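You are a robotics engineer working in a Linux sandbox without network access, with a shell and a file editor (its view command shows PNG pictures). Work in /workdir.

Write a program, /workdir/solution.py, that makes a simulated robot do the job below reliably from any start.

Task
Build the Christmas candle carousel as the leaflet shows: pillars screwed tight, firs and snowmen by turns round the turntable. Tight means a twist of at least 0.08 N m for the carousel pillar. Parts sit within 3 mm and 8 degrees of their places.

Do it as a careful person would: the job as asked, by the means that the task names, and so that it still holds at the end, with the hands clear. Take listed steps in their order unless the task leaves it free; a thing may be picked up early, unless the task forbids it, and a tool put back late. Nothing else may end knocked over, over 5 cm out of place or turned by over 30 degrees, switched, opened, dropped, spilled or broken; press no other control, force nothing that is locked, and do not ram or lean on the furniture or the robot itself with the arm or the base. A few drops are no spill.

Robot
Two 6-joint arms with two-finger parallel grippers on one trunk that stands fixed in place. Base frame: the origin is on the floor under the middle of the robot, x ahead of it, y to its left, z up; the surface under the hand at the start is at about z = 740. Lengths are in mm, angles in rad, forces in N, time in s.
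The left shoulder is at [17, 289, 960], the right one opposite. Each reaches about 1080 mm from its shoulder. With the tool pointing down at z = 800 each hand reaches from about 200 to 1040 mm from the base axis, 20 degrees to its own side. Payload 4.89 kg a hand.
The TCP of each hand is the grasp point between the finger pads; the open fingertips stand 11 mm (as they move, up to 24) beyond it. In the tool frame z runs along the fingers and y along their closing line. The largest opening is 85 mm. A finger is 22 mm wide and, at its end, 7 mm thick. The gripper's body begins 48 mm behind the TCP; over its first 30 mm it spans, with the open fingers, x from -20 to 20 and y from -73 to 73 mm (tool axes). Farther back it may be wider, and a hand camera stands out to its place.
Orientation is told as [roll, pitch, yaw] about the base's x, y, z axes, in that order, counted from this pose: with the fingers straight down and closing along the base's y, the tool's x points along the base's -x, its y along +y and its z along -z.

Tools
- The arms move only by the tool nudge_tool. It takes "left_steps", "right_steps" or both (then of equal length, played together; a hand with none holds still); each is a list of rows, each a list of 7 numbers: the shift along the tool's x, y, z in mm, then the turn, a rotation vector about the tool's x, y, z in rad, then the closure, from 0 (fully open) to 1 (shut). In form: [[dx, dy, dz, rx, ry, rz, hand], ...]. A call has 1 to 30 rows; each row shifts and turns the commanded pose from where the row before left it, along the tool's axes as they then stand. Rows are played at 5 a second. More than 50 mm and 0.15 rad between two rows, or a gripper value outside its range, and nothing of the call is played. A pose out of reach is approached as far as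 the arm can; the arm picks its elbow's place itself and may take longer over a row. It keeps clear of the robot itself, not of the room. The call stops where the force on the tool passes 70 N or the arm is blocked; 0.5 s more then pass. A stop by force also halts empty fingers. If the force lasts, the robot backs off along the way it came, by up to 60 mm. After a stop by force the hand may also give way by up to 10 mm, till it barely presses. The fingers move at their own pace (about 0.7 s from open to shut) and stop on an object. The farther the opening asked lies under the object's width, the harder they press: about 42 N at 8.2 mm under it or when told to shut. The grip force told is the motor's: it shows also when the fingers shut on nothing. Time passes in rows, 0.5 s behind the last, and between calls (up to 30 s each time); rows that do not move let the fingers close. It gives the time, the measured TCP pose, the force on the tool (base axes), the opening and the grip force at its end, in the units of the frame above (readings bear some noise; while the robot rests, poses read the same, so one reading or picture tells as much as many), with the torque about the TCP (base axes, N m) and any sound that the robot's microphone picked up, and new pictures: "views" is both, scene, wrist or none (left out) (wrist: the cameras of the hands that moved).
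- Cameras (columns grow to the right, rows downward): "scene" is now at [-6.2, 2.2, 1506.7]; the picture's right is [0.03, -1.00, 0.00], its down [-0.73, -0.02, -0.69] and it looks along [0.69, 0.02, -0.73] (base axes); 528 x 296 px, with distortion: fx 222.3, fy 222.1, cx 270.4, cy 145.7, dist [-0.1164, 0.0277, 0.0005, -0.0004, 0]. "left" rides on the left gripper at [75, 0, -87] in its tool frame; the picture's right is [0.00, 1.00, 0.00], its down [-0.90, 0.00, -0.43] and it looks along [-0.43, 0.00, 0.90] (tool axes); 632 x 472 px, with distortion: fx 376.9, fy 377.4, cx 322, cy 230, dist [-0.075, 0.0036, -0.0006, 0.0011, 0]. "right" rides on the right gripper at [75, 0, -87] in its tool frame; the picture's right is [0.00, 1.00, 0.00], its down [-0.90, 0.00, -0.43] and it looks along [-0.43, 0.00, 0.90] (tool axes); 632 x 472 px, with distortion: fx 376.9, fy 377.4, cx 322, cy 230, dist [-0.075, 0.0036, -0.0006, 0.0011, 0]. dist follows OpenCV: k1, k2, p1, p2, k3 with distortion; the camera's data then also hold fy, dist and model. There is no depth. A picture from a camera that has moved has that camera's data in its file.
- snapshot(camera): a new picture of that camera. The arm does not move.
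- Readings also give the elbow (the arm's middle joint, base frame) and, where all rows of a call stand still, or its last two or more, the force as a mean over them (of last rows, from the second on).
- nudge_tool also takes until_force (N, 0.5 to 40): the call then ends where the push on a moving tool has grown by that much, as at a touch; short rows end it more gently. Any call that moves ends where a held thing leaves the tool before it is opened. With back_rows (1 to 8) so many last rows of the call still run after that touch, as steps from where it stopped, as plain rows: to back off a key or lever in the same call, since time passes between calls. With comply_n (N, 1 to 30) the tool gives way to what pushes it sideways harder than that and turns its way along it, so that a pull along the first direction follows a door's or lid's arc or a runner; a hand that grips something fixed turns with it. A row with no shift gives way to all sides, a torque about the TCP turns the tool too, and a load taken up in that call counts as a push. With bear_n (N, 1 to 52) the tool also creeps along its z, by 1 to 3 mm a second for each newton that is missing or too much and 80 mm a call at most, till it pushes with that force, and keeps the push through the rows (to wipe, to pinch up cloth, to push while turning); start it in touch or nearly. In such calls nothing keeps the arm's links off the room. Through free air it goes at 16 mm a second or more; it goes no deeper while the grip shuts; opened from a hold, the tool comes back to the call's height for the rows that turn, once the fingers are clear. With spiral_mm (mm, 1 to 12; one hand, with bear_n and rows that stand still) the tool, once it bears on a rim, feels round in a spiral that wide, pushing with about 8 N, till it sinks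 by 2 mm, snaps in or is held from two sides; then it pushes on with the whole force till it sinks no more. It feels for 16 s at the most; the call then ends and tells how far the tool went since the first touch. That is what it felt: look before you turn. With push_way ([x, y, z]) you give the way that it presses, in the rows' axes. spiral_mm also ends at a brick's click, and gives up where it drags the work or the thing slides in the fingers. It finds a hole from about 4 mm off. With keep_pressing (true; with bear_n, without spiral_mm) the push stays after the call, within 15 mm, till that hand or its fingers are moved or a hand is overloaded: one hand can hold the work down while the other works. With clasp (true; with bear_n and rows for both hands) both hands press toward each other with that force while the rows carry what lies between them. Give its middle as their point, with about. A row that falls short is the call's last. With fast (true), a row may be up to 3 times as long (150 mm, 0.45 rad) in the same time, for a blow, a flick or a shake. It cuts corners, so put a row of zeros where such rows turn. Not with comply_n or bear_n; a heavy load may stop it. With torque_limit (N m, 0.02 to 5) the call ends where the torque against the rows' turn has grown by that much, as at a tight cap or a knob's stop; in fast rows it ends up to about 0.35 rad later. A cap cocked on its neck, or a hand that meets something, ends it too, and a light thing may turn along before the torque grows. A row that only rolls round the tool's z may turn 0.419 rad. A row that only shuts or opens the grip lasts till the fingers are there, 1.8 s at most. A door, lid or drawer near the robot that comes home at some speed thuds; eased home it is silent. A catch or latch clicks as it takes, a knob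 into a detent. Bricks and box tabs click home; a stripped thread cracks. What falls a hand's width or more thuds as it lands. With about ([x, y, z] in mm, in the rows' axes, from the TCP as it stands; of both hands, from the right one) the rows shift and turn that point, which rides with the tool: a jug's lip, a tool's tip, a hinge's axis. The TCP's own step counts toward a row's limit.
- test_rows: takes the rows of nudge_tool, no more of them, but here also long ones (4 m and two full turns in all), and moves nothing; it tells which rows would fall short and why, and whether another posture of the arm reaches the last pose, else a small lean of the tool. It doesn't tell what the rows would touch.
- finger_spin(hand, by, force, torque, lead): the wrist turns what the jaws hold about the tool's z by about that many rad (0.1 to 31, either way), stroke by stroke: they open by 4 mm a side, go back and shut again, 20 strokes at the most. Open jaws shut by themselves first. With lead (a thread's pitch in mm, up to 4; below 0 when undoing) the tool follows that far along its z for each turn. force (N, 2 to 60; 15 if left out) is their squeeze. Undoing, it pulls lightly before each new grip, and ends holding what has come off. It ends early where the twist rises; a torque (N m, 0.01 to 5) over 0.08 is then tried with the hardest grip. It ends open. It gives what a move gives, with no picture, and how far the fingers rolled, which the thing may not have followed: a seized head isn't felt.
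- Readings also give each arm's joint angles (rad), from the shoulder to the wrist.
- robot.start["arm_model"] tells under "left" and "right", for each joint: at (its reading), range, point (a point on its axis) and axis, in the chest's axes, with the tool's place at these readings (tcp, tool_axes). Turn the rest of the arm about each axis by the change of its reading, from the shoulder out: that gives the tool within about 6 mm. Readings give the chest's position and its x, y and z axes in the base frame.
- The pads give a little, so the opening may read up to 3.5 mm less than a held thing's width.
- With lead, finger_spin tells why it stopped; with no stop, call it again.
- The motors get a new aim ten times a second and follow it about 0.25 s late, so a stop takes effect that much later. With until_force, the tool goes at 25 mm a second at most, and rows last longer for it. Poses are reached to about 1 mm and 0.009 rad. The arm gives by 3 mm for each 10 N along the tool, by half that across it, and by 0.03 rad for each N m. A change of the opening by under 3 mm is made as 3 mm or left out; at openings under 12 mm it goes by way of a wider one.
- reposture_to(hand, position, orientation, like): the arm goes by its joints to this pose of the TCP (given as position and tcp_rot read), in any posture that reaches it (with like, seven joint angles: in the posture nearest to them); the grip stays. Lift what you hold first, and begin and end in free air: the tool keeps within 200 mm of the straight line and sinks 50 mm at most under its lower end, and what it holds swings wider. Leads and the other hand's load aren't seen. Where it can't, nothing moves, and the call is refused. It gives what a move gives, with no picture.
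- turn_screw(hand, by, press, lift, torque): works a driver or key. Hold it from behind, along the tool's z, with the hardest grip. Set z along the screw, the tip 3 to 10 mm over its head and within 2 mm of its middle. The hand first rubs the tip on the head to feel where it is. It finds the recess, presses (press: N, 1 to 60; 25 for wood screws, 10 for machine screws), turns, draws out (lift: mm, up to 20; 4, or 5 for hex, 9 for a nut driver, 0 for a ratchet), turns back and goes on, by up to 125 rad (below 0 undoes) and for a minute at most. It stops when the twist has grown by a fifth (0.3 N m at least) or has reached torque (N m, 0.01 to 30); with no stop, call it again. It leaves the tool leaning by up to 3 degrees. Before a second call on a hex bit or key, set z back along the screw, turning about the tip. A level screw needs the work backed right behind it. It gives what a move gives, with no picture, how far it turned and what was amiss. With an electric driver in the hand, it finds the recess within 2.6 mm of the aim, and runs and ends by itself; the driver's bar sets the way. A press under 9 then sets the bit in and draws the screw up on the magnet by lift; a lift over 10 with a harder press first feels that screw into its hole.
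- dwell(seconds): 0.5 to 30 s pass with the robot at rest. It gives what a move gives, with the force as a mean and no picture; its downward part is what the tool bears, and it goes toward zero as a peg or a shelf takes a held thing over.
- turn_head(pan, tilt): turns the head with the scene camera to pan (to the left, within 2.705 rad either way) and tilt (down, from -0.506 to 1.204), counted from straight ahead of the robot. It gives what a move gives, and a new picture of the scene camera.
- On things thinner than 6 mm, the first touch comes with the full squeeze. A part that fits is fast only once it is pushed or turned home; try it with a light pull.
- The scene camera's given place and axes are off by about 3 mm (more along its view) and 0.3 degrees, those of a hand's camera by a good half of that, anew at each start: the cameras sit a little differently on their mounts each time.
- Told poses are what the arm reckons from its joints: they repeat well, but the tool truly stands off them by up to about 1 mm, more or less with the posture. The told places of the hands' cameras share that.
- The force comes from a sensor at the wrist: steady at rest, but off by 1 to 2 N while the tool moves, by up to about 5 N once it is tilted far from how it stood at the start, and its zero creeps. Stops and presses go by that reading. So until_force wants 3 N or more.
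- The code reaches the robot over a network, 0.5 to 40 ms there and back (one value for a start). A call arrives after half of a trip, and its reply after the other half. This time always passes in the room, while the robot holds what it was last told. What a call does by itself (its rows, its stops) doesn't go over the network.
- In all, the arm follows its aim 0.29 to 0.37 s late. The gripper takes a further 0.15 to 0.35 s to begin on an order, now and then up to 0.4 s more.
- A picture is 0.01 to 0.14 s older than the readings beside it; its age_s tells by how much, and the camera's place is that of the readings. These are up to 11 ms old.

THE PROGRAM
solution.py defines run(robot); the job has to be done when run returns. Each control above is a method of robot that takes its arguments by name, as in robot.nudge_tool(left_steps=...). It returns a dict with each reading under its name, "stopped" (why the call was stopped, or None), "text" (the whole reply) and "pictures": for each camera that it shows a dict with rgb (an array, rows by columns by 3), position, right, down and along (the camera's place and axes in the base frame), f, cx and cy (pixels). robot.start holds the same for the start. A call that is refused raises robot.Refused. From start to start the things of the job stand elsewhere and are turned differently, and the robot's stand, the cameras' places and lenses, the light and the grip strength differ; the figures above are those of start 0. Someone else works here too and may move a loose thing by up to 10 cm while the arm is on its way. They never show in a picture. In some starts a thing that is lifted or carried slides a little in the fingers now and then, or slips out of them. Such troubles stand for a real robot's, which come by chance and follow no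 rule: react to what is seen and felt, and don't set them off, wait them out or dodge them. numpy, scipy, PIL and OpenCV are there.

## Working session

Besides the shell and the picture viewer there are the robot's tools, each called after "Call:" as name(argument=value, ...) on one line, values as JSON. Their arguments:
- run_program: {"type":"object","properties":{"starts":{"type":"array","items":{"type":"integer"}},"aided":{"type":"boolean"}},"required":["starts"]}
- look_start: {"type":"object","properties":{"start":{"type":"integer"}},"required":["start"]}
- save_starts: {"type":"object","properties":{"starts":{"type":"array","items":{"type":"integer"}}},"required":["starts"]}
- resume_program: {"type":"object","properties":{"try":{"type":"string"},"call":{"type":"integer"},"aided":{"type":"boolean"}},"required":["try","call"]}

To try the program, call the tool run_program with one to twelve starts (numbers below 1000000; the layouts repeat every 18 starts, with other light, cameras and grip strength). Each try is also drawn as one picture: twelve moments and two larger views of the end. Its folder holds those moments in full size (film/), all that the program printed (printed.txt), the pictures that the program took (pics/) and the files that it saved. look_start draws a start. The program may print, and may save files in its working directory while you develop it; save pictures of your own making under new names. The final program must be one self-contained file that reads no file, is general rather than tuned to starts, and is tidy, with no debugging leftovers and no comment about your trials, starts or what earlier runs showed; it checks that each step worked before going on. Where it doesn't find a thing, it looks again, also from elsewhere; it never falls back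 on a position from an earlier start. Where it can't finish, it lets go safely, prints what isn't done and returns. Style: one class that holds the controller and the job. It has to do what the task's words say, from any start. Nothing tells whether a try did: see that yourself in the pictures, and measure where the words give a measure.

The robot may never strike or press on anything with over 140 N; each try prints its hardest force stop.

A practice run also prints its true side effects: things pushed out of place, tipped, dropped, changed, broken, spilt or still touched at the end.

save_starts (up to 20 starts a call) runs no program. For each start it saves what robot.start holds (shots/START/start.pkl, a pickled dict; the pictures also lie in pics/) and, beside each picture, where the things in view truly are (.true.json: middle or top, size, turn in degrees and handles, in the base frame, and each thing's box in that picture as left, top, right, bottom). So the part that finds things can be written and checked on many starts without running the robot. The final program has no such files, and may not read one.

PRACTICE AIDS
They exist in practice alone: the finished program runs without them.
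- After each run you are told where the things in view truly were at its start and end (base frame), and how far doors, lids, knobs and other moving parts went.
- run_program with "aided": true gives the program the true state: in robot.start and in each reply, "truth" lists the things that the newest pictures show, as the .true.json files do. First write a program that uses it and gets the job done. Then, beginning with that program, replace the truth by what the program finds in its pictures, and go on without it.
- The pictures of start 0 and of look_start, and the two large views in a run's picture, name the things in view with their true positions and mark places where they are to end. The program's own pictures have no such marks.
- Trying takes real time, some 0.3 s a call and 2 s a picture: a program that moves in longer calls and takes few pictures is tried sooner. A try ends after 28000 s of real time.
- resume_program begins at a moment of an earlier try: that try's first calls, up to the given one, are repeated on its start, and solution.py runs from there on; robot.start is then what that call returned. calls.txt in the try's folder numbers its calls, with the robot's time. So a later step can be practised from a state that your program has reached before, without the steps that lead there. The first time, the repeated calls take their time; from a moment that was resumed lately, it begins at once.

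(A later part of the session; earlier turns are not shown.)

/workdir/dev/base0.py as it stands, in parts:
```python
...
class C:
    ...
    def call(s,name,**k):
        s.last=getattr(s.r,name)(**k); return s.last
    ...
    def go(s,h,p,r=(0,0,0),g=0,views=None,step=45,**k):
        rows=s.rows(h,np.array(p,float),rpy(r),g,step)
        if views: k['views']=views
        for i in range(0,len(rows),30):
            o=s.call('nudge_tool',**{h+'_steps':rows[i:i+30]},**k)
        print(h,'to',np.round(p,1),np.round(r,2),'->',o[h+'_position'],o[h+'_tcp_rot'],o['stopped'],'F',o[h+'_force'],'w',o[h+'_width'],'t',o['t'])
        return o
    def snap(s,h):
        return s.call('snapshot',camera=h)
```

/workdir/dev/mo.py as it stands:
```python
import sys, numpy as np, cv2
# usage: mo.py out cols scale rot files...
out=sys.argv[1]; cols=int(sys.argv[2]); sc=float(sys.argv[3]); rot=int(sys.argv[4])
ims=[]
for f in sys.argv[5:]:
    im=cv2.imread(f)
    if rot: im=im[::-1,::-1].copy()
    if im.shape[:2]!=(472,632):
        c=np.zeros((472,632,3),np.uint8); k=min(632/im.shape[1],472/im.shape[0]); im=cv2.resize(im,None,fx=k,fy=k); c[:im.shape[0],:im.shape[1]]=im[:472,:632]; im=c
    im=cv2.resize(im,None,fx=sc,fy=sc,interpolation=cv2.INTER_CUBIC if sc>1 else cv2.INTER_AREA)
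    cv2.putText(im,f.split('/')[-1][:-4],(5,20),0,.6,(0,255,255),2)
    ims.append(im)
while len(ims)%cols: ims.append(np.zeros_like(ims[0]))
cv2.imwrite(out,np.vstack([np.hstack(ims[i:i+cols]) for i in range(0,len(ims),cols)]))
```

View /workdir/dev/o.png

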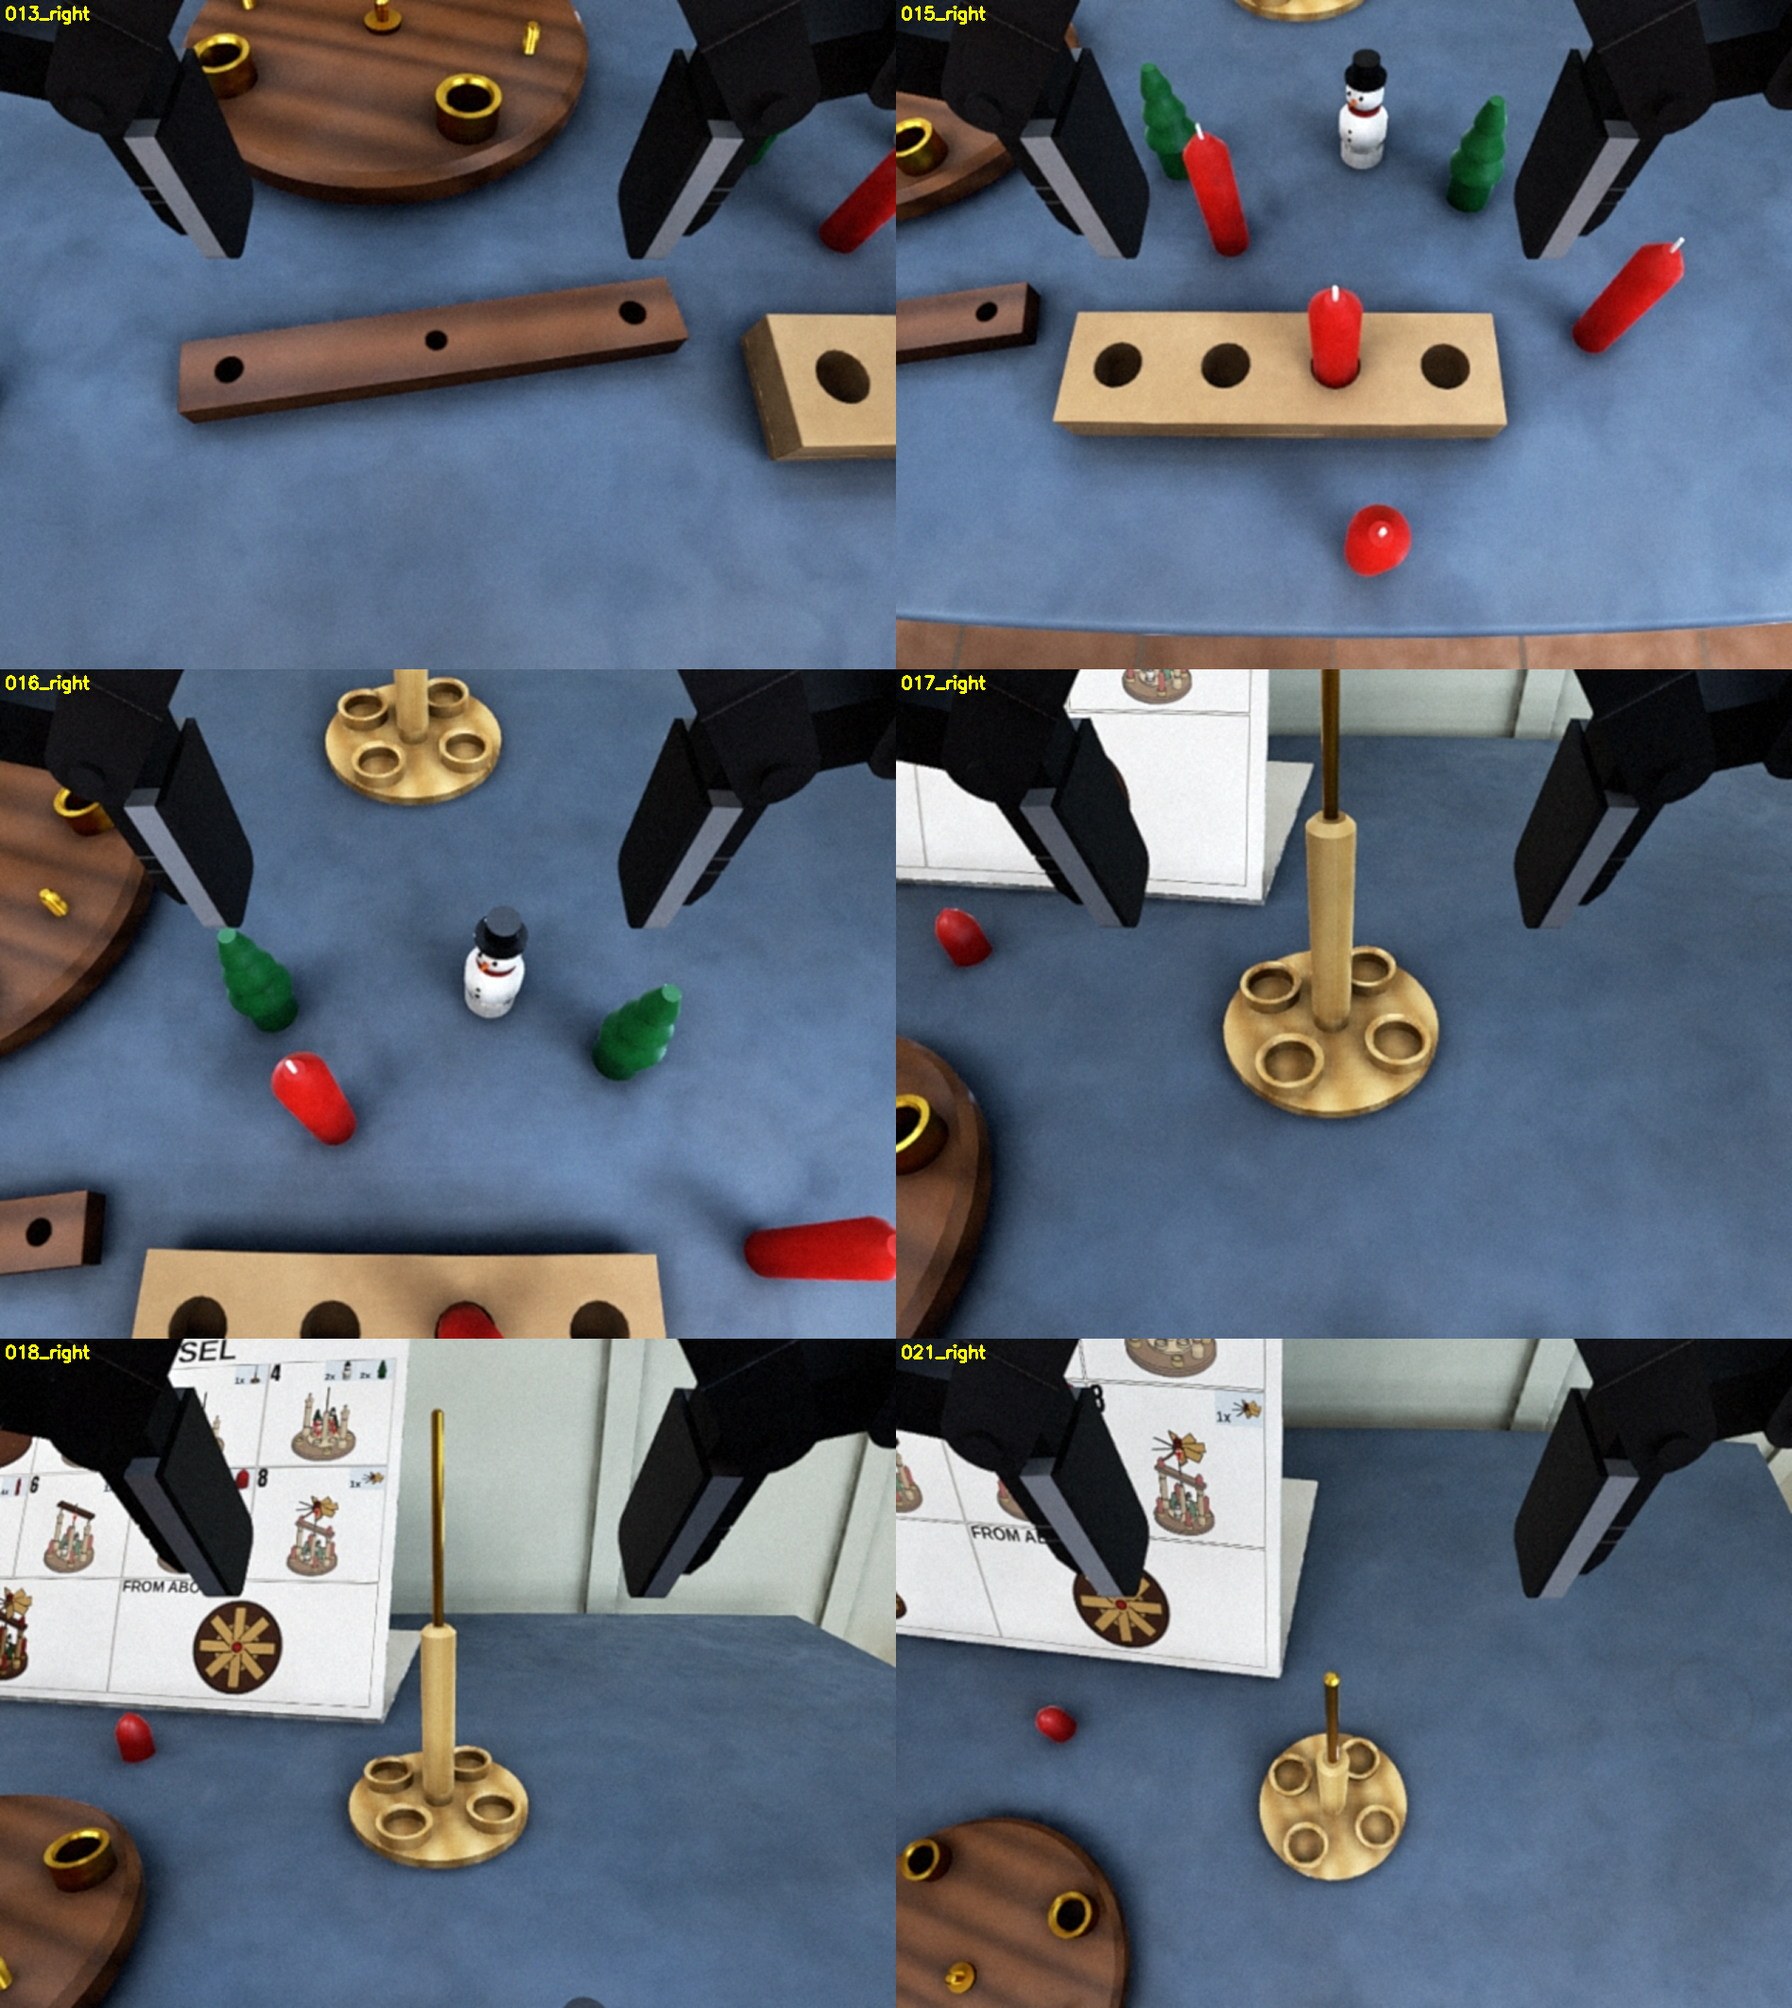

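View /workdir/dev/o2.png

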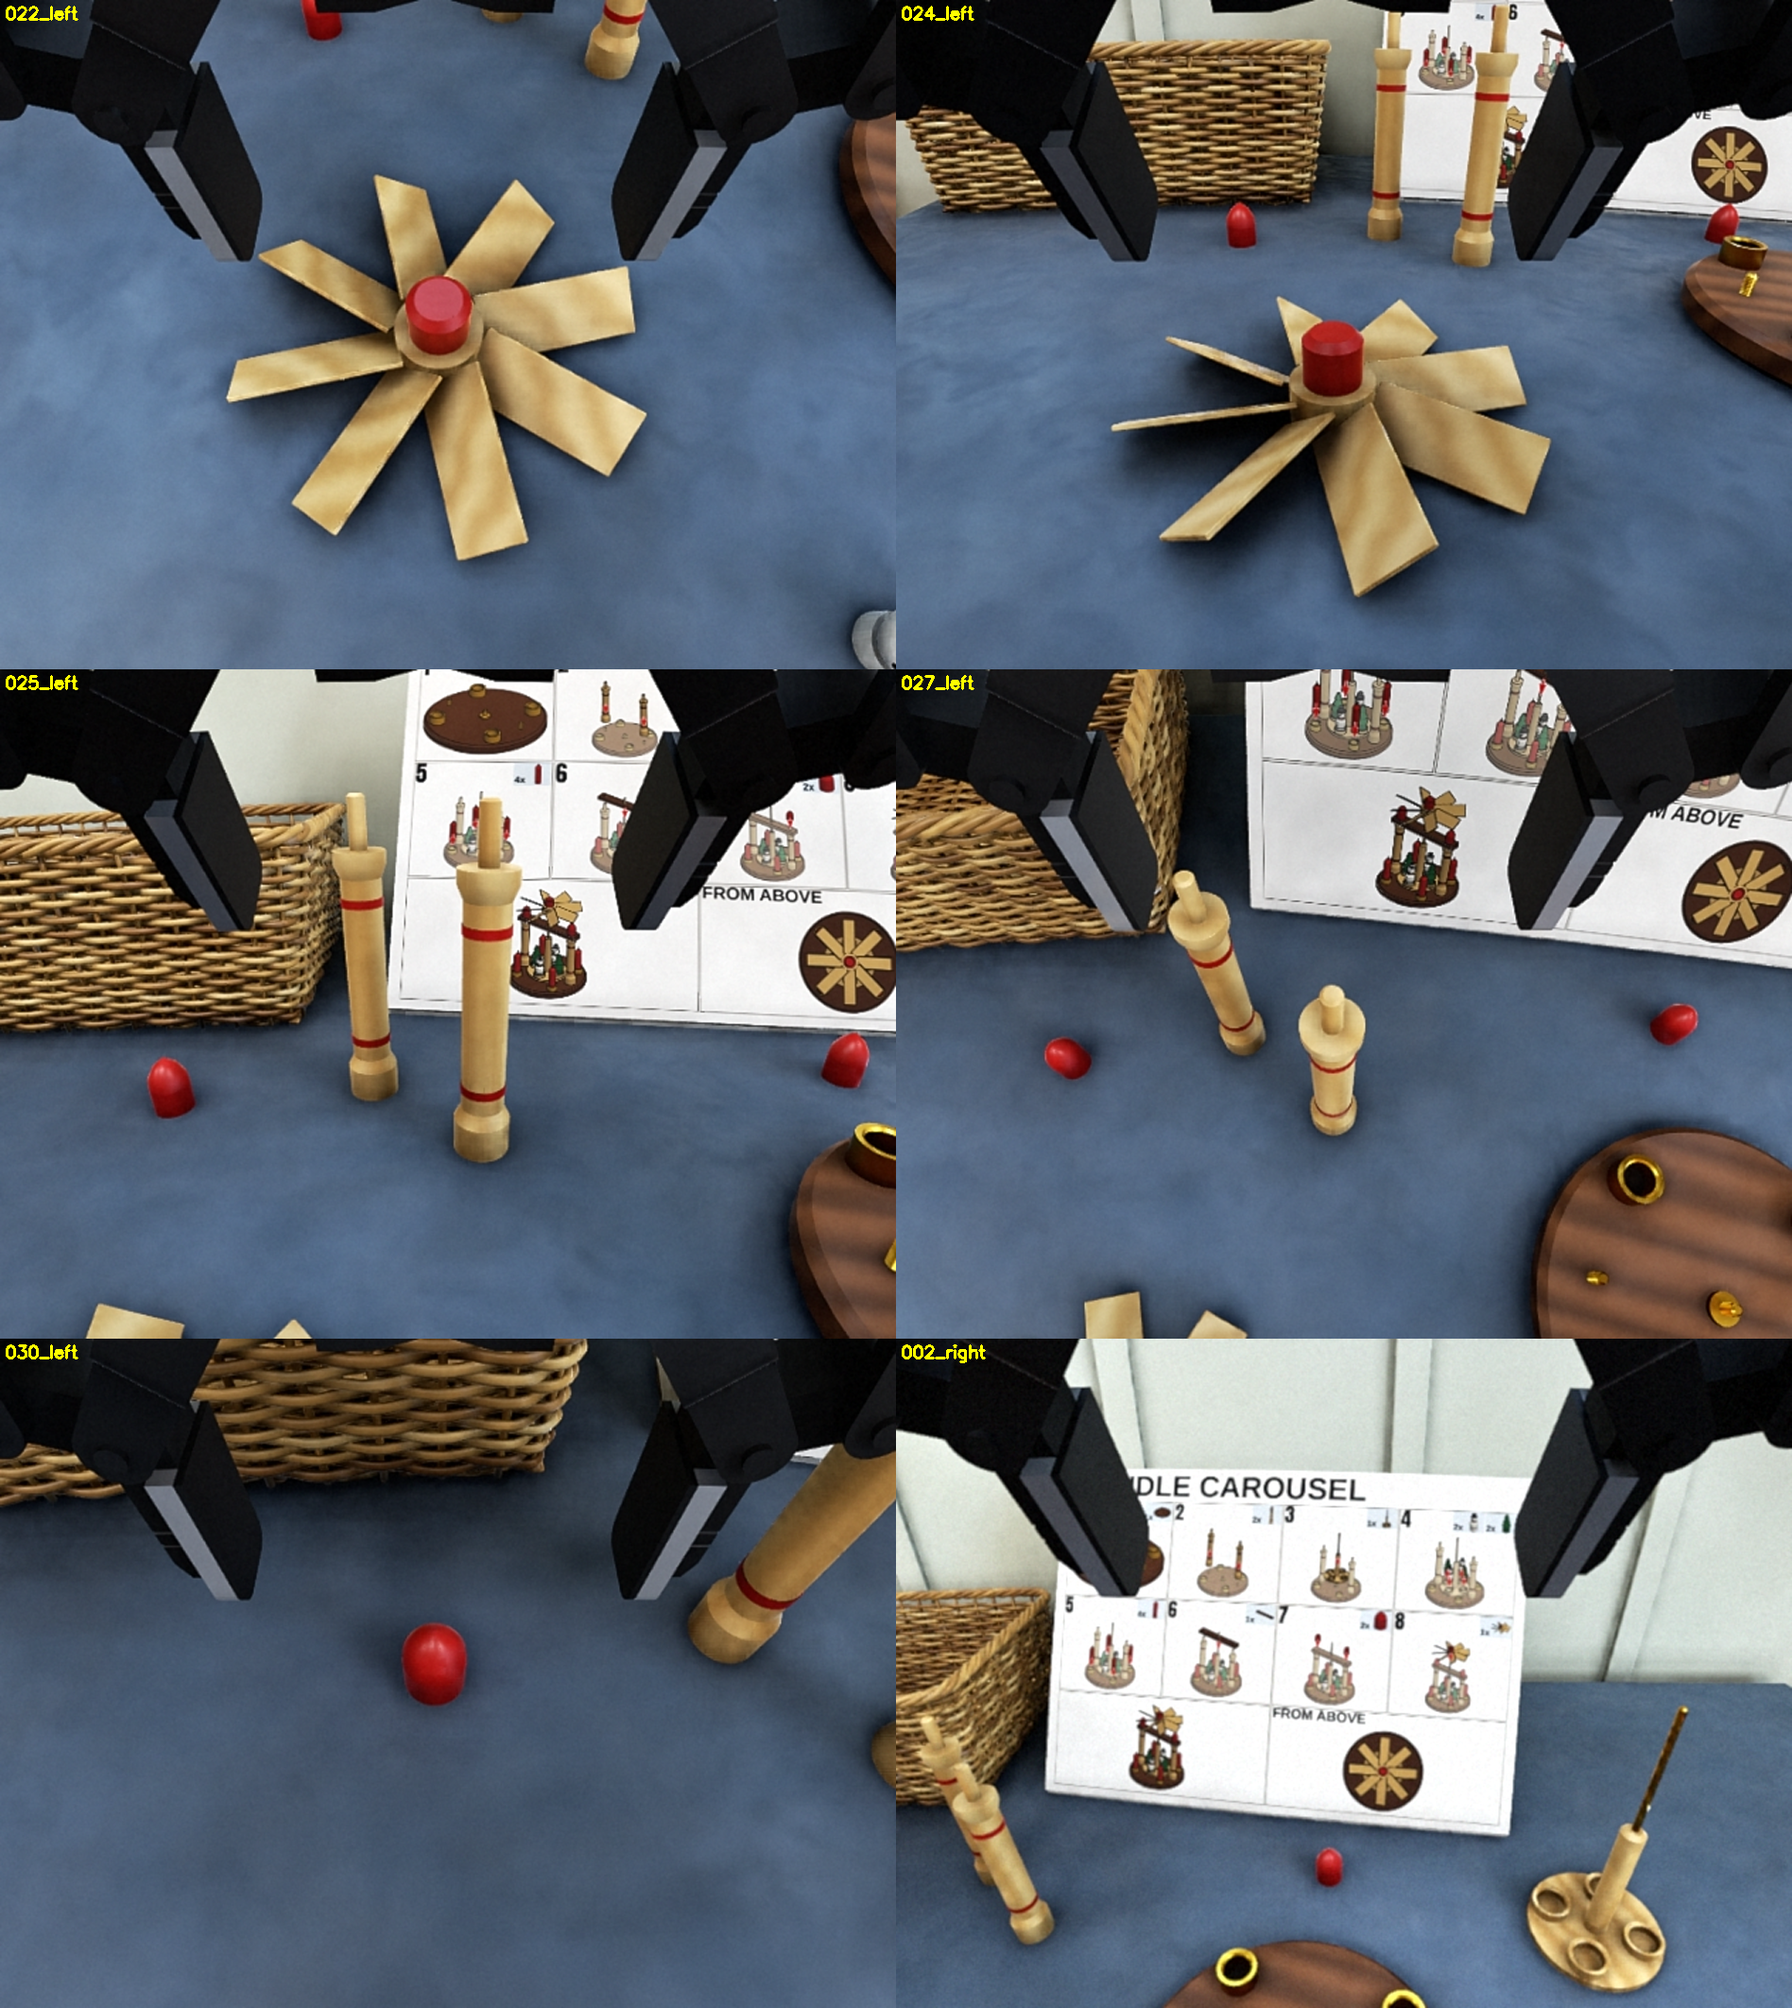

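```bash
cd /workdir
cat > dev/e2.py <<'E'
def run(robot):
    c=C(robot)
    def show(tag,h='right'):
        o=c.last; print(tag,o['t'],o[h+'_position'],o[h+'_tcp_rot'],o[h+'_joint angles'],o[h+'_force'],o[h+'_width'])
    def n(rows,h='right',**k):
        c.call('nudge_tool',**{h+'_steps':rows},**k)
    Z=[0,0,0,0,0,0,0]
    show('start')
    n([[20,0,0,0,0,0,0]]*3); show('x60')
    for i in range(3): n([Z]); show('zero')
    c.call('dwell',seconds=1); show('dwell')
    for i in range(5): n([[-0.3,0,0,0,0,0,0]]); show('-.3')
    for i in range(5): n([[0,0.3,0,0,0,0,0]]); show('y.3')
    for i in range(5): n([[0,0,0.3,0,0,0,0]]); show('z.3')
    for i in range(3): n([[0,40,0,0,0,0,0]]*3+[Z]*2); show('y120'); n([[0,-40,0,0,0,0,0]]*3+[Z]*2); show('y-120')
    for g in (.2,.4,.6,.7,.8,.9,1,0):
        n([[0,0,0,0,0,0,g]]); show('g%.1f'%g)
    # the right gripper seen by the left camera
    c.go('right',[600,-60,1000],(0,0,0))
    c.go('left',[600,200,1150],(0,0,0))
    c.go('left',[600,200,1150],(0,-1.0,-1.57),views='wrist')
    c.go('right',[600,-60,1000],(0,0,1.57)); c.snap('left')
    c.go('right',[600,-60,1000],(0,0,1.57),g=.75); c.snap('left')
    c.go('right',[600,-60,1000],(0,0,0),g=.75); c.snap('left')
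    c.go('right',[600,-60,1000],(0,0,-1.57),g=1); c.snap('left');c.snap('right')
    c.go('left',[600,300,1150],(0,0,0))
    for yaw in (-1.57,-.8,0,.8,1.57,2.6):
        c.go('right',[713,-68,930],(0,0,yaw),views='wrist')
    c.go('right',[713,-68,860],(0,0,0),views='wrist')
    c.go('right',[690,-68,860],(0,-.6,0),views='wrist')
    c.go('right',[690,-68,880],(0,.4,0),views='wrist')
    c.go('right',[690,-68,950],(0,0,0))
    c.go('right',[640,-290,950],(0,0,0))
    c.go('right',[630,-290,870],(0,-.6,0),views='wrist')
    c.go('right',[630,-290,950],(0,0,0))
    c.go('left',[540,100,950],(0,0,0))
    c.go('left',[520,68,900],(0,-.8,0))
    c.go('left',[520,68,790],(0,-.8,0),views='wrist')
    c.go('left',[520,68,900],(0,-.8,0))
    c.go('left',[560,215,900],(0,-.8,0))
    c.go('left',[560,215,795],(0,-.8,0),views='wrist')
    c.go('left',[560,215,950],(0,-.8,0))
E
cat dev/base0.py dev/e2.py > solution.py
```

```text
(no output)
```

Call:
run_program(starts=[0], aided=true)

```text
start 0: the program crashed; ended at 49 s after 39 calls; force stops 0; side effects: none; picture: runs/003_start0/film.png
truly, at the start (base frame, mm): carousel base middle [713.0, -68.0, 755.0], turned -105.0 degrees; finial middle [849.0, 279.0, 754.0], turned -177.0 degrees; finial middle [870.0, -87.0, 754.0], turned 179.0 degrees; carousel turntable middle [820.0, -277.0, 835.0], turned 59.0 degrees; wooden fir middle [658.0, -225.0, 768.0], turned 178.0 degrees; wooden snowman middle [540.0, 68.0, 767.0], turned -154.0 degrees; wooden fir middle [639.0, -362.0, 768.0], turned -145.0 degrees; wooden snowman middle [665.0, -312.0, 767.0], turned -125.0 degrees; carousel bridge middle [560.0, -93.0, 746.0], turned -81.0 degrees; fan wheel middle [647.0, 215.0, 760.0], turned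 -32.0 degrees; short candle middle [612.0, -253.0, 771.0], turned 57.0 degrees; short candle middle [483.0, -312.0, 771.0], turned -29.0 degrees; short candle middle [545.0, -300.0, 775.0], turned -90.0 degrees; short candle middle [566.0, -406.0, 771.0], turned 83.0 degrees; carousel pillar middle [819.0, 122.0, 814.0], turned -89.0 degrees; carousel pillar middle [867.0, 177.0, 814.0], turned -54.0 degrees
truly, at the end (base frame, mm): carousel base middle [713.0, -68.0, 755.0], turned -105.0 degrees; finial middle [870.0, -87.0, 754.0], turned 179.0 degrees; carousel turntable middle [820.0, -277.0, 835.0], turned 59.0 degrees; wooden fir middle [658.0, -225.0, 768.0], turned 178.0 degrees; wooden snowman middle [540.0, 68.0, 767.0], turned -154.0 degrees; wooden fir middle [639.0, -362.0, 768.0], turned -145.0 degrees; wooden snowman middle [665.0, -312.0, 767.0], turned -125.0 degrees; carousel bridge middle [560.0, -93.0, 746.0], turned -81.0 degrees; fan wheel middle [647.0, 215.0, 760.0], turned -32.0 degrees; short candle middle [612.0, -253.0, 771.0], turned 57.0 degrees; short candle middle [483.0, -312.0, 771.0], turned -29.0 degrees; short candle middle [545.0, -300.0, 775.0], turned -90.0 degrees; short candle middle [566.0, -406.0, 771.0], turned 83.0 degrees; carousel pillar middle [819.0, 122.0, 814.0], turned -89.0 degrees; carousel pillar middle [867.0, 177.0, 814.0], turned -54.0 degrees; card holder middle [545.0, -280.0, 749.0], turned -90.0 degrees
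0.2, -0.6] 85.3
y120 26.4 [630.6, -215.0, 1011.0] [0.0, 0.0, 0.0] [0.122, 0.278, 0.0, 1.592, 1.869, 1.571, 0.122] [-0.1, -0.1, -0.5] 85.3
y-120 28.1 [630.7, -335.3, 1011.3] [0.0, 0.0, 0.0] [-0.087, 0.211, 0.0, 1.677, 1.887, 1.571, -0.086] [0.9, 0.8, 0.2] 85.3
g0.2 29.4 [630.7, -335.2, 1011.3] [0.0, 0.0, 0.0] [-0.087, 0.211, 0.0, 1.677, 1.887, 1.571, -0.086] [1.2, 1.1, -0.1] 68.4
g0.4 31.2 [630.7, -335.2, 1011.3] [0.0, 0.0, 0.0] [-0.087, 0.211, 0.0, 1.677, 1.887, 1.571, -0.086] [1.1, 1.0, 0.0] 51.1
g0.6 32.5 [630.7, -335.2, 1011.3] [0.0, 0.0, 0.0] [-0.087, 0.211, 0.0, 1.677, 1.887, 1.571, -0.086] [1.3, 0.8, 0.1] 33.8
g0.7 33.7 [630.7, -335.2, 1011.3] [0.0, 0.0, 0.0] [-0.087, 0.211, 0.0, 1.677, 1.887, 1.571, -0.086] [1.1, 1.0, 0.0] 25.2
g0.8 35.0 [630.7, -335.2, 1011.3] [0.0, 0.0, 0.0] [-0.087, 0.211, 0.0, 1.677, 1.887, 1.571, -0.086] [1.0, 0.9, -0.2] 17.3
g0.9 36.2 [630.7, -335.2, 1011.3] [0.0, 0.0, 0.0] [-0.087, 0.211, 0.0, 1.677, 1.887, 1.571, -0.086] [1.2, 0.9, -0.1] 8.3
g1.0 37.5 [630.7, -335.2, 1011.3] [0.0, 0.0, 0.0] [-0.087, 0.211, 0.0, 1.677, 1.887, 1.571, -0.086] [1.2, 1.0, -0.1] 0.0
g0.0 39.3 [630.7, -335.2, 1011.3] [0.0, 0.0, 0.0] [-0.087, 0.211, 0.0, 1.677, 1.887, 1.571, -0.086] [1.0, 1.0, -0.2] 85.3
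right to [ 600  -60 1000] [0 0 0] -> [600.2, -60.1, 999.9] [-0.003, 0.0, 0.0] None F [0.5, 0.2, 0.1] w 85.3 t 41.4
left to [ 600  200 1150] [0 0 0] -> [600.3, 200.4, 1150.0] [-0.004, -0.002, 0.0] None F [-0.6, 0.5, 0.3] w 85.3 t 42.6
left to [ 600  200 1150] [ 0.   -1.   -1.57] -> [600.5, 200.5, 1150.1] [-0.002, -1.002, -1.562] None F [2.2, -1.4, 1.2] w 85.3 t 45.9
right to [ 600  -60 1000] [0.   0.   1.57] -> [600.0, -60.0, 999.8] [0.003, 0.0, 1.569] None F [0.3, -0.4, -0.5] w 85.3 t 49.0
Traceback (most recent call last):
  File "solution.py", line 52, in run
    c.go('right',[600,-60,1000],(0,0,1.57),g=.75); c.snap('left')
    ~~~~^^^^^^^^^^^^^^^^^^^^^^^^^^^^^^^^^^^^^^^^^
  File "solution.py", line 22, in go
    rows=s.rows(h,np.array(p,float),rpy(r),g,step)
  File "solution.py", line 13, in rows
    p0,Ra=start or s.pose(h)
                   ~~~~~~^^^
  File "solution.py", line 9, in pose
    return np.array(s.last[h+'_position'],float), rpy(s.last[h+'_tcp_rot'])
                    ~~~~~~^^^^^^^^^^^^^^^
KeyError: 'right_position'
```

```bash
cd /workdir; ls runs; cat runs/003*/printed.txt | cut -c1-150; ls runs/003*/pics/*.png
```

```text
002_start0
003_start0
start 0.0 [689.3, -337.0, 1012.6] [0.0, 0.0, 0.0] [-0.08, 0.344, 0.0, 1.499, 1.843, 1.571, -0.08] [0.0, 0.0, 0.0] 85.3
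x60 1.3 [629.3, -336.3, 1012.4] [0.0, -0.002, 0.0] [-0.089, 0.206, 0.0, 1.682, 1.888, 1.571, -0.089] [0.8, 0.1, -0.3] 85.3
zero 2.1 [629.5, -336.2, 1012.3] [0.0, 0.0, 0.0] [-0.089, 0.208, 0.0, 1.679, 1.887, 1.571, -0.089] [0.5, 0.3, 0.0] 85.3
zero 3.0 [629.5, -336.2, 1012.3] [0.0, 0.0, 0.0] [-0.089, 0.208, 0.0, 1.679, 1.887, 1.571, -0.089] [0.7, 0.1, 0.1] 85.3
zero 3.9 [629.5, -336.2, 1012.3] [0.0, 0.0, 0.0] [-0.089, 0.206, 0.0, 1.679, 1.887, 1.571, -0.089] [0.5, 0.2, -0.1] 85.3
dwell 5.4 [629.5, -336.2, 1012.3] [0.0, 0.0, 0.0] [-0.089, 0.206, 0.0, 1.679, 1.887, 1.571, -0.089] [0.4, -0.2, -0.1] 85.3
-.3 6.2 [629.5, -336.2, 1012.3] [0.0, 0.0, 0.0] [-0.089, 0.206, 0.0, 1.679, 1.887, 1.571, -0.089] [0.7, 0.2, 0.0] 85.3
-.3 7.1 [629.5, -336.2, 1012.3] [0.0, 0.0, 0.0] [-0.089, 0.206, 0.0, 1.679, 1.887, 1.571, -0.089] [0.8, 0.1, -0.3] 85.3
-.3 7.9 [630.4, -337.2, 1012.3] [0.0, 0.0, 0.0] [-0.091, 0.209, 0.0, 1.677, 1.885, 1.571, -0.089] [0.1, 0.4, 0.1] 85.3
-.3 8.8 [630.3, -337.0, 1012.3] [0.0, 0.0, 0.0] [-0.091, 0.208, 0.0, 1.677, 1.885, 1.571, -0.089] [0.3, 0.2, 0.0] 85.3
-.3 9.6 [630.3, -337.1, 1012.3] [0.0, 0.0, 0.0] [-0.091, 0.208, 0.0, 1.677, 1.885, 1.571, -0.089] [0.6, 0.1, -0.1] 85.3
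y.3 10.5 [630.3, -337.0, 1012.3] [0.0, 0.0, 0.0] [-0.091, 0.208, 0.0, 1.677, 1.885, 1.571, -0.089] [0.4, 0.2, -0.2] 85.3
y.3 11.3 [631.3, -335.9, 1012.2] [0.0, 0.0, 0.0] [-0.087, 0.211, 0.0, 1.674, 1.885, 1.571, -0.087] [0.5, -0.8, 0.2] 85.3
y.3 12.2 [631.2, -336.1, 1012.3] [0.0, 0.0, 0.0] [-0.089, 0.211, 0.0, 1.674, 1.885, 1.571, -0.087] [0.2, -0.8, 0.2] 85.3
y.3 13.1 [631.2, -336.0, 1012.3] [0.0, 0.0, 0.0] [-0.089, 0.211, 0.0, 1.674, 1.885, 1.571, -0.087] [0.5, -0.5, 0.4] 85.3
y.3 13.9 [631.1, -335.2, 1012.5] [0.0, 0.0, 0.0] [-0.087, 0.211, 0.0, 1.674, 1.885, 1.571, -0.086] [0.4, -0.5, 0.3] 85.3
z.3 14.8 [631.1, -335.2, 1012.5] [0.0, 0.0, 0.0] [-0.087, 0.211, 0.0, 1.674, 1.885, 1.571, -0.086] [0.4, -0.3, 0.5] 85.3
z.3 15.6 [631.1, -335.2, 1012.5] [0.0, 0.0, 0.0] [-0.087, 0.211, 0.0, 1.674, 1.885, 1.571, -0.086] [0.4, -0.3, 0.6] 85.3
z.3 16.5 [631.0, -335.2, 1011.5] [0.0, 0.0, 0.0] [-0.087, 0.211, 0.0, 1.676, 1.887, 1.571, -0.086] [0.0, -0.6, -0.2] 85.3
z.3 17.3 [631.0, -335.2, 1011.5] [0.0, 0.0, 0.0] [-0.087, 0.211, 0.0, 1.676, 1.887, 1.571, -0.086] [-0.2, -0.6, -0.2] 85.3
z.3 18.2 [631.0, -335.2, 1011.5] [0.0, 0.0, 0.0] [-0.087, 0.211, 0.0, 1.676, 1.887, 1.571, -0.086] [-0.1, -0.4, -0.3] 85.3
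y120 19.8 [631.1, -215.2, 1011.3] [0.0, 0.0, 0.0] [0.122, 0.279, 0.0, 1.59, 1.869, 1.571, 0.122] [0.4, 0.7, -0.3] 85.3
y-120 21.5 [630.9, -335.5, 1010.8] [0.0, 0.0, 0.0] [-0.087, 0.211, 0.0, 1.677, 1.888, 1.571, -0.087] [0.5, 0.3, 0.1] 85.3
y120 23.1 [631.0, -215.1, 1010.9] [0.0, 0.0, 0.0] [0.122, 0.279, 0.0, 1.59, 1.869, 1.571, 0.122] [1.4, -0.1, 0.1] 85.3
y-120 24.8 [630.5, -335.5, 1011.4] [0.0, 0.0, 0.0] [-0.087, 0.209, 0.0, 1.677, 1.887, 1.571, -0.086] [-0.1, -0.2, -0.6] 85.3
y120 26.4 [630.6, -215.0, 1011.0] [0.0, 0.0, 0.0] [0.122, 0.278, 0.0, 1.592, 1.869, 1.571, 0.122] [-0.1, -0.1, -0.5] 85.3
y-120 28.1 [630.7, -335.3, 1011.3] [0.0, 0.0, 0.0] [-0.087, 0.211, 0.0, 1.677, 1.887, 1.571, -0.086] [0.9, 0.8, 0.2] 85.3
g0.2 29.4 [630.7, -335.2, 1011.3] [0.0, 0.0, 0.0] [-0.087, 0.211, 0.0, 1.677, 1.887, 1.571, -0.086] [1.2, 1.1, -0.1] 68.4
g0.4 31.2 [630.7, -335.2, 1011.3] [0.0, 0.0, 0.0] [-0.087, 0.211, 0.0, 1.677, 1.887, 1.571, -0.086] [1.1, 1.0, 0.0] 51.1
g0.6 32.5 [630.7, -335.2, 1011.3] [0.0, 0.0, 0.0] [-0.087, 0.211, 0.0, 1.677, 1.887, 1.571, -0.086] [1.3, 0.8, 0.1] 33.8
g0.7 33.7 [630.7, -335.2, 1011.3] [0.0, 0.0, 0.0] [-0.087, 0.211, 0.0, 1.677, 1.887, 1.571, -0.086] [1.1, 1.0, 0.0] 25.2
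g0.8 35.0 [630.7, -335.2, 1011.3] [0.0, 0.0, 0.0] [-0.087, 0.211, 0.0, 1.677, 1.887, 1.571, -0.086] [1.0, 0.9, -0.2] 17.3
g0.9 36.2 [630.7, -335.2, 1011.3] [0.0, 0.0, 0.0] [-0.087, 0.211, 0.0, 1.677, 1.887, 1.571, -0.086] [1.2, 0.9, -0.1] 8.3
g1.0 37.5 [630.7, -335.2, 1011.3] [0.0, 0.0, 0.0] [-0.087, 0.211, 0.0, 1.677, 1.887, 1.571, -0.086] [1.2, 1.0, -0.1] 0.0
g0.0 39.3 [630.7, -335.2, 1011.3] [0.0, 0.0, 0.0] [-0.087, 0.211, 0.0, 1.677, 1.887, 1.571, -0.086] [1.0, 1.0, -0.2] 85.3
right to [ 600  -60 1000] [0 0 0] -> [600.2, -60.1, 999.9] [-0.003, 0.0, 0.0] None F [0.5, 0.2, 0.1] w 85.3 t 41.4
left to [ 600  200 1150] [0 0 0] -> [600.3, 200.4, 1150.0] [-0.004, -0.002, 0.0] None F [-0.6, 0.5, 0.3] w 85.3 t 42.6
left to [ 600  200 1150] [ 0.   -1.   -1.57] -> [600.5, 200.5, 1150.1] [-0.002, -1.002, -1.562] None F [2.2, -1.4, 1.2] w 85.3 t 45.9
right to [ 600  -60 1000] [0.   0.   1.57] -> [600.0, -60.0, 999.8] [0.003, 0.0, 1.569] None F [0.3, -0.4, -0.5] w 85.3 t 49.0
Traceback (most recent call last):
  File "solution.py", line 52, in run
    c.go('right',[600,-60,1000],(0,0,1.57),g=.75); c.snap('left')
    ~~~~^^^^^^^^^^^^^^^^^^^^^^^^^^^^^^^^^^^^^^^^^
  File "solution.py", line 22, in go
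    rows=s.rows(h,np.array(p,float),rpy(r),g,step)
  File "solution.py", line 13, in rows
    p0,Ra=start or s.pose(h)
                   ~~~~~~^^^
  File "solution.py", line 9, in pose
    return np.array(s.last[h+'_position'],float), rpy(s.last[h+'_tcp_rot'])
                    ~~~~~~^^^^^^^^^^^^^^^
KeyError: 'right_position'
runs/003_start0/pics/000_left.png
runs/003_start0/pics/000_right.png
runs/003_start0/pics/000_scene.png
runs/003_start0/pics/044_left.png
runs/003_start0/pics/047_left.png
```

```bash
cd /workdir
python3 - <<'E'
s=open('dev/base0.py').read()
s=s.replace("return s.call('snapshot',camera=h)","return s.r.snapshot(camera=h)")
open('dev/base0.py','w').write(s)
s=open('dev/e2.py').read()
a=s.index("    show('start')"); b=s.index("    # the right gripper")
open('dev/e2.py','w').write(s[:a]+s[b:])
E
cat dev/base0.py dev/e2.py > solution.py
```

```text
(no output)
```

Call:
run_program(starts=[0])

```text
start 0: the program ran to its end; ended at 58 s after 33 calls; force stops 0; side effects: none; picture: runs/004_start0/film.png
truly, at the start (base frame, mm): carousel base middle [713.0, -68.0, 755.0], turned -105.0 degrees; finial middle [849.0, 279.0, 754.0], turned -177.0 degrees; finial middle [870.0, -87.0, 754.0], turned 179.0 degrees; carousel turntable middle [820.0, -277.0, 835.0], turned 59.0 degrees; wooden fir middle [658.0, -225.0, 768.0], turned 178.0 degrees; wooden snowman middle [540.0, 68.0, 767.0], turned -154.0 degrees; wooden fir middle [639.0, -362.0, 768.0], turned -145.0 degrees; wooden snowman middle [665.0, -312.0, 767.0], turned -125.0 degrees; carousel bridge middle [560.0, -93.0, 746.0], turned -81.0 degrees; fan wheel middle [647.0, 215.0, 760.0], turned -32.0 degrees; short candle middle [612.0, -253.0,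 771.0], turned 57.0 degrees; short candle middle [483.0, -312.0, 771.0], turned -29.0 degrees; short candle middle [545.0, -300.0, 775.0], turned -90.0 degrees; short candle middle [566.0, -406.0, 771.0], turned 83.0 degrees; carousel pillar middle [819.0, 122.0, 814.0], turned -89.0 degrees; carousel pillar middle [867.0, 177.0, 814.0], turned -54.0 degrees
truly, at the end (base frame, mm): carousel base middle [713.0, -68.0, 755.0], turned -105.0 degrees; finial middle [849.0, 279.0, 754.0], turned -177.0 degrees; finial middle [870.0, -87.0, 754.0], turned 179.0 degrees; carousel turntable middle [820.0, -277.0, 835.0], turned 59.0 degrees; wooden fir middle [658.0, -225.0, 768.0], turned 178.0 degrees; wooden snowman middle [540.0, 68.0, 767.0], turned -154.0 degrees; wooden fir middle [639.0, -362.0, 768.0], turned -145.0 degrees; wooden snowman middle [665.0, -312.0, 767.0], turned -125.0 degrees; carousel bridge middle [560.0, -93.0, 746.0], turned -81.0 degrees; fan wheel middle [647.0, 215.0, 760.0], turned -32.0 degrees; short candle middle [612.0, -253.0, 771.0], turned 57.0 degrees; short candle middle [483.0, -312.0, 771.0], turned -29.0 degrees; short candle middle [545.0, -300.0, 775.0], turned -90.0 degrees; short candle middle [566.0, -406.0, 771.0], turned 83.0 degrees; carousel pillar middle [819.0, 122.0, 814.0], turned -89.0 degrees; carousel pillar middle [867.0, 177.0, 814.0], turned -54.0 degrees
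.002, 0.002, 0.0] None F [-0.9, -0.2, 0.1] w 85.3 t 21.0
right to [713 -68 930] [ 0.    0.   -1.57] -> [713.6, -68.3, 929.8] [0.002, 0.002, -1.571] None F [0.2, -0.1, -0.9] w 85.3 t 22.4
right to [713 -68 930] [ 0.   0.  -0.8] -> [712.6, -67.5, 930.1] [0.005, 0.002, -0.801] None F [1.1, 0.0, -0.8] w 85.3 t 24.2
right to [713 -68 930] [0 0 0] -> [712.6, -68.1, 930.4] [-0.009, -0.002, 0.007] None F [0.4, 0.4, 0.0] w 85.3 t 26.1
right to [713 -68 930] [0.  0.  0.8] -> [713.4, -68.4, 930.1] [0.002, -0.001, 0.794] None F [0.7, 0.7, -0.7] w 85.3 t 28.0
right to [713 -68 930] [0.   0.   1.57] -> [713.4, -67.5, 929.9] [0.002, -0.002, 1.572] None F [0.9, 0.3, -0.3] w 85.3 t 29.9
right to [713 -68 930] [0.  0.  2.6] -> [712.6, -68.1, 929.9] [0.003, -0.004, 2.6] None F [0.7, 0.2, 0.3] w 85.3 t 32.1
right to [713 -68 860] [0 0 0] -> [712.6, -68.0, 859.4] [0.002, 0.0, 0.0] None F [0.6, -0.2, -0.2] w 85.3 t 36.6
right to [690 -68 860] [ 0.  -0.6  0. ] -> [689.7, -68.2, 860.5] [-0.003, -0.604, 0.004] None F [2.1, -0.2, -0.3] w 85.3 t 38.3
right to [690 -68 880] [0.  0.4 0. ] -> [689.8, -67.9, 879.8] [0.002, 0.398, -0.001] None F [0.0, 0.3, 0.3] w 85.3 t 40.5
right to [690 -68 950] [0 0 0] -> [690.2, -67.7, 950.0] [0.004, 0.001, -0.002] None F [0.4, 0.4, -0.2] w 85.3 t 41.8
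right to [ 640 -290  950] [0 0 0] -> [640.6, -291.6, 950.4] [0.0, -0.002, 0.0] None F [0.6, -0.9, -0.7] w 85.3 t 43.7
right to [ 630 -290  870] [ 0.  -0.6  0. ] -> [629.7, -289.4, 869.6] [-0.003, -0.597, -0.002] None F [2.2, -0.3, -0.8] w 85.3 t 45.3
right to [ 630 -290  950] [0 0 0] -> [629.6, -290.0, 950.0] [0.0, -0.002, 0.005] None F [0.0, 1.3, -0.2] w 85.3 t 47.0
left to [540 100 950] [0 0 0] -> [539.3, 99.3, 950.0] [0.002, -0.002, -0.002] None F [-0.8, -0.3, 0.0] w 85.3 t 49.1
left to [520  68 900] [ 0.  -0.8  0. ] -> [521.0, 68.7, 900.6] [-0.002, -0.799, 0.003] None F [0.3, 0.1, 2.2] w 85.3 t 50.9
left to [520  68 790] [ 0.  -0.8  0. ] -> [520.0, 67.2, 789.7] [0.0, -0.801, 0.002] None F [1.0, 0.0, 3.2] w 85.3 t 52.2
left to [520  68 900] [ 0.  -0.8  0. ] -> [519.5, 68.9, 899.2] [0.0, -0.801, 0.002] None F [0.3, 0.3, 2.2] w 85.3 t 53.4
left to [560 215 900] [ 0.  -0.8  0. ] -> [561.2, 214.7, 900.5] [-0.007, -0.799, 0.0] None F [-0.1, -0.3, 2.1] w 85.3 t 54.9
left to [560 215 795] [ 0.  -0.8  0. ] -> [560.2, 214.9, 794.6] [-0.005, -0.8, 0.0] None F [0.5, 0.1, 2.8] w 85.3 t 56.1
left to [560 215 950] [ 0.  -0.8  0. ] -> [559.0, 214.2, 950.5] [0.007, -0.798, 0.0] None F [0.0, 0.1, 2.2] w 85.3 t 57.6
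```

```bash
cd /workdir; cd runs/004*/pics;  ls *.png | tr '\n' ' '; python3 /workdir/dev/mo.py /workdir/dev/o.png 3 1 1 $(ls *.png | sed -n 4,10p)
```

```text
000_left.png 000_right.png 000_scene.png 003_left.png 006_left.png 008_left.png 011_left.png 013_left.png 014_right.png 017_right.png 018_right.png 019_right.png 021_right.png 022_right.png 023_right.png 025_right.png 026_right.png 028_right.png 032_right.png 037_left.png 041_left.png 
```

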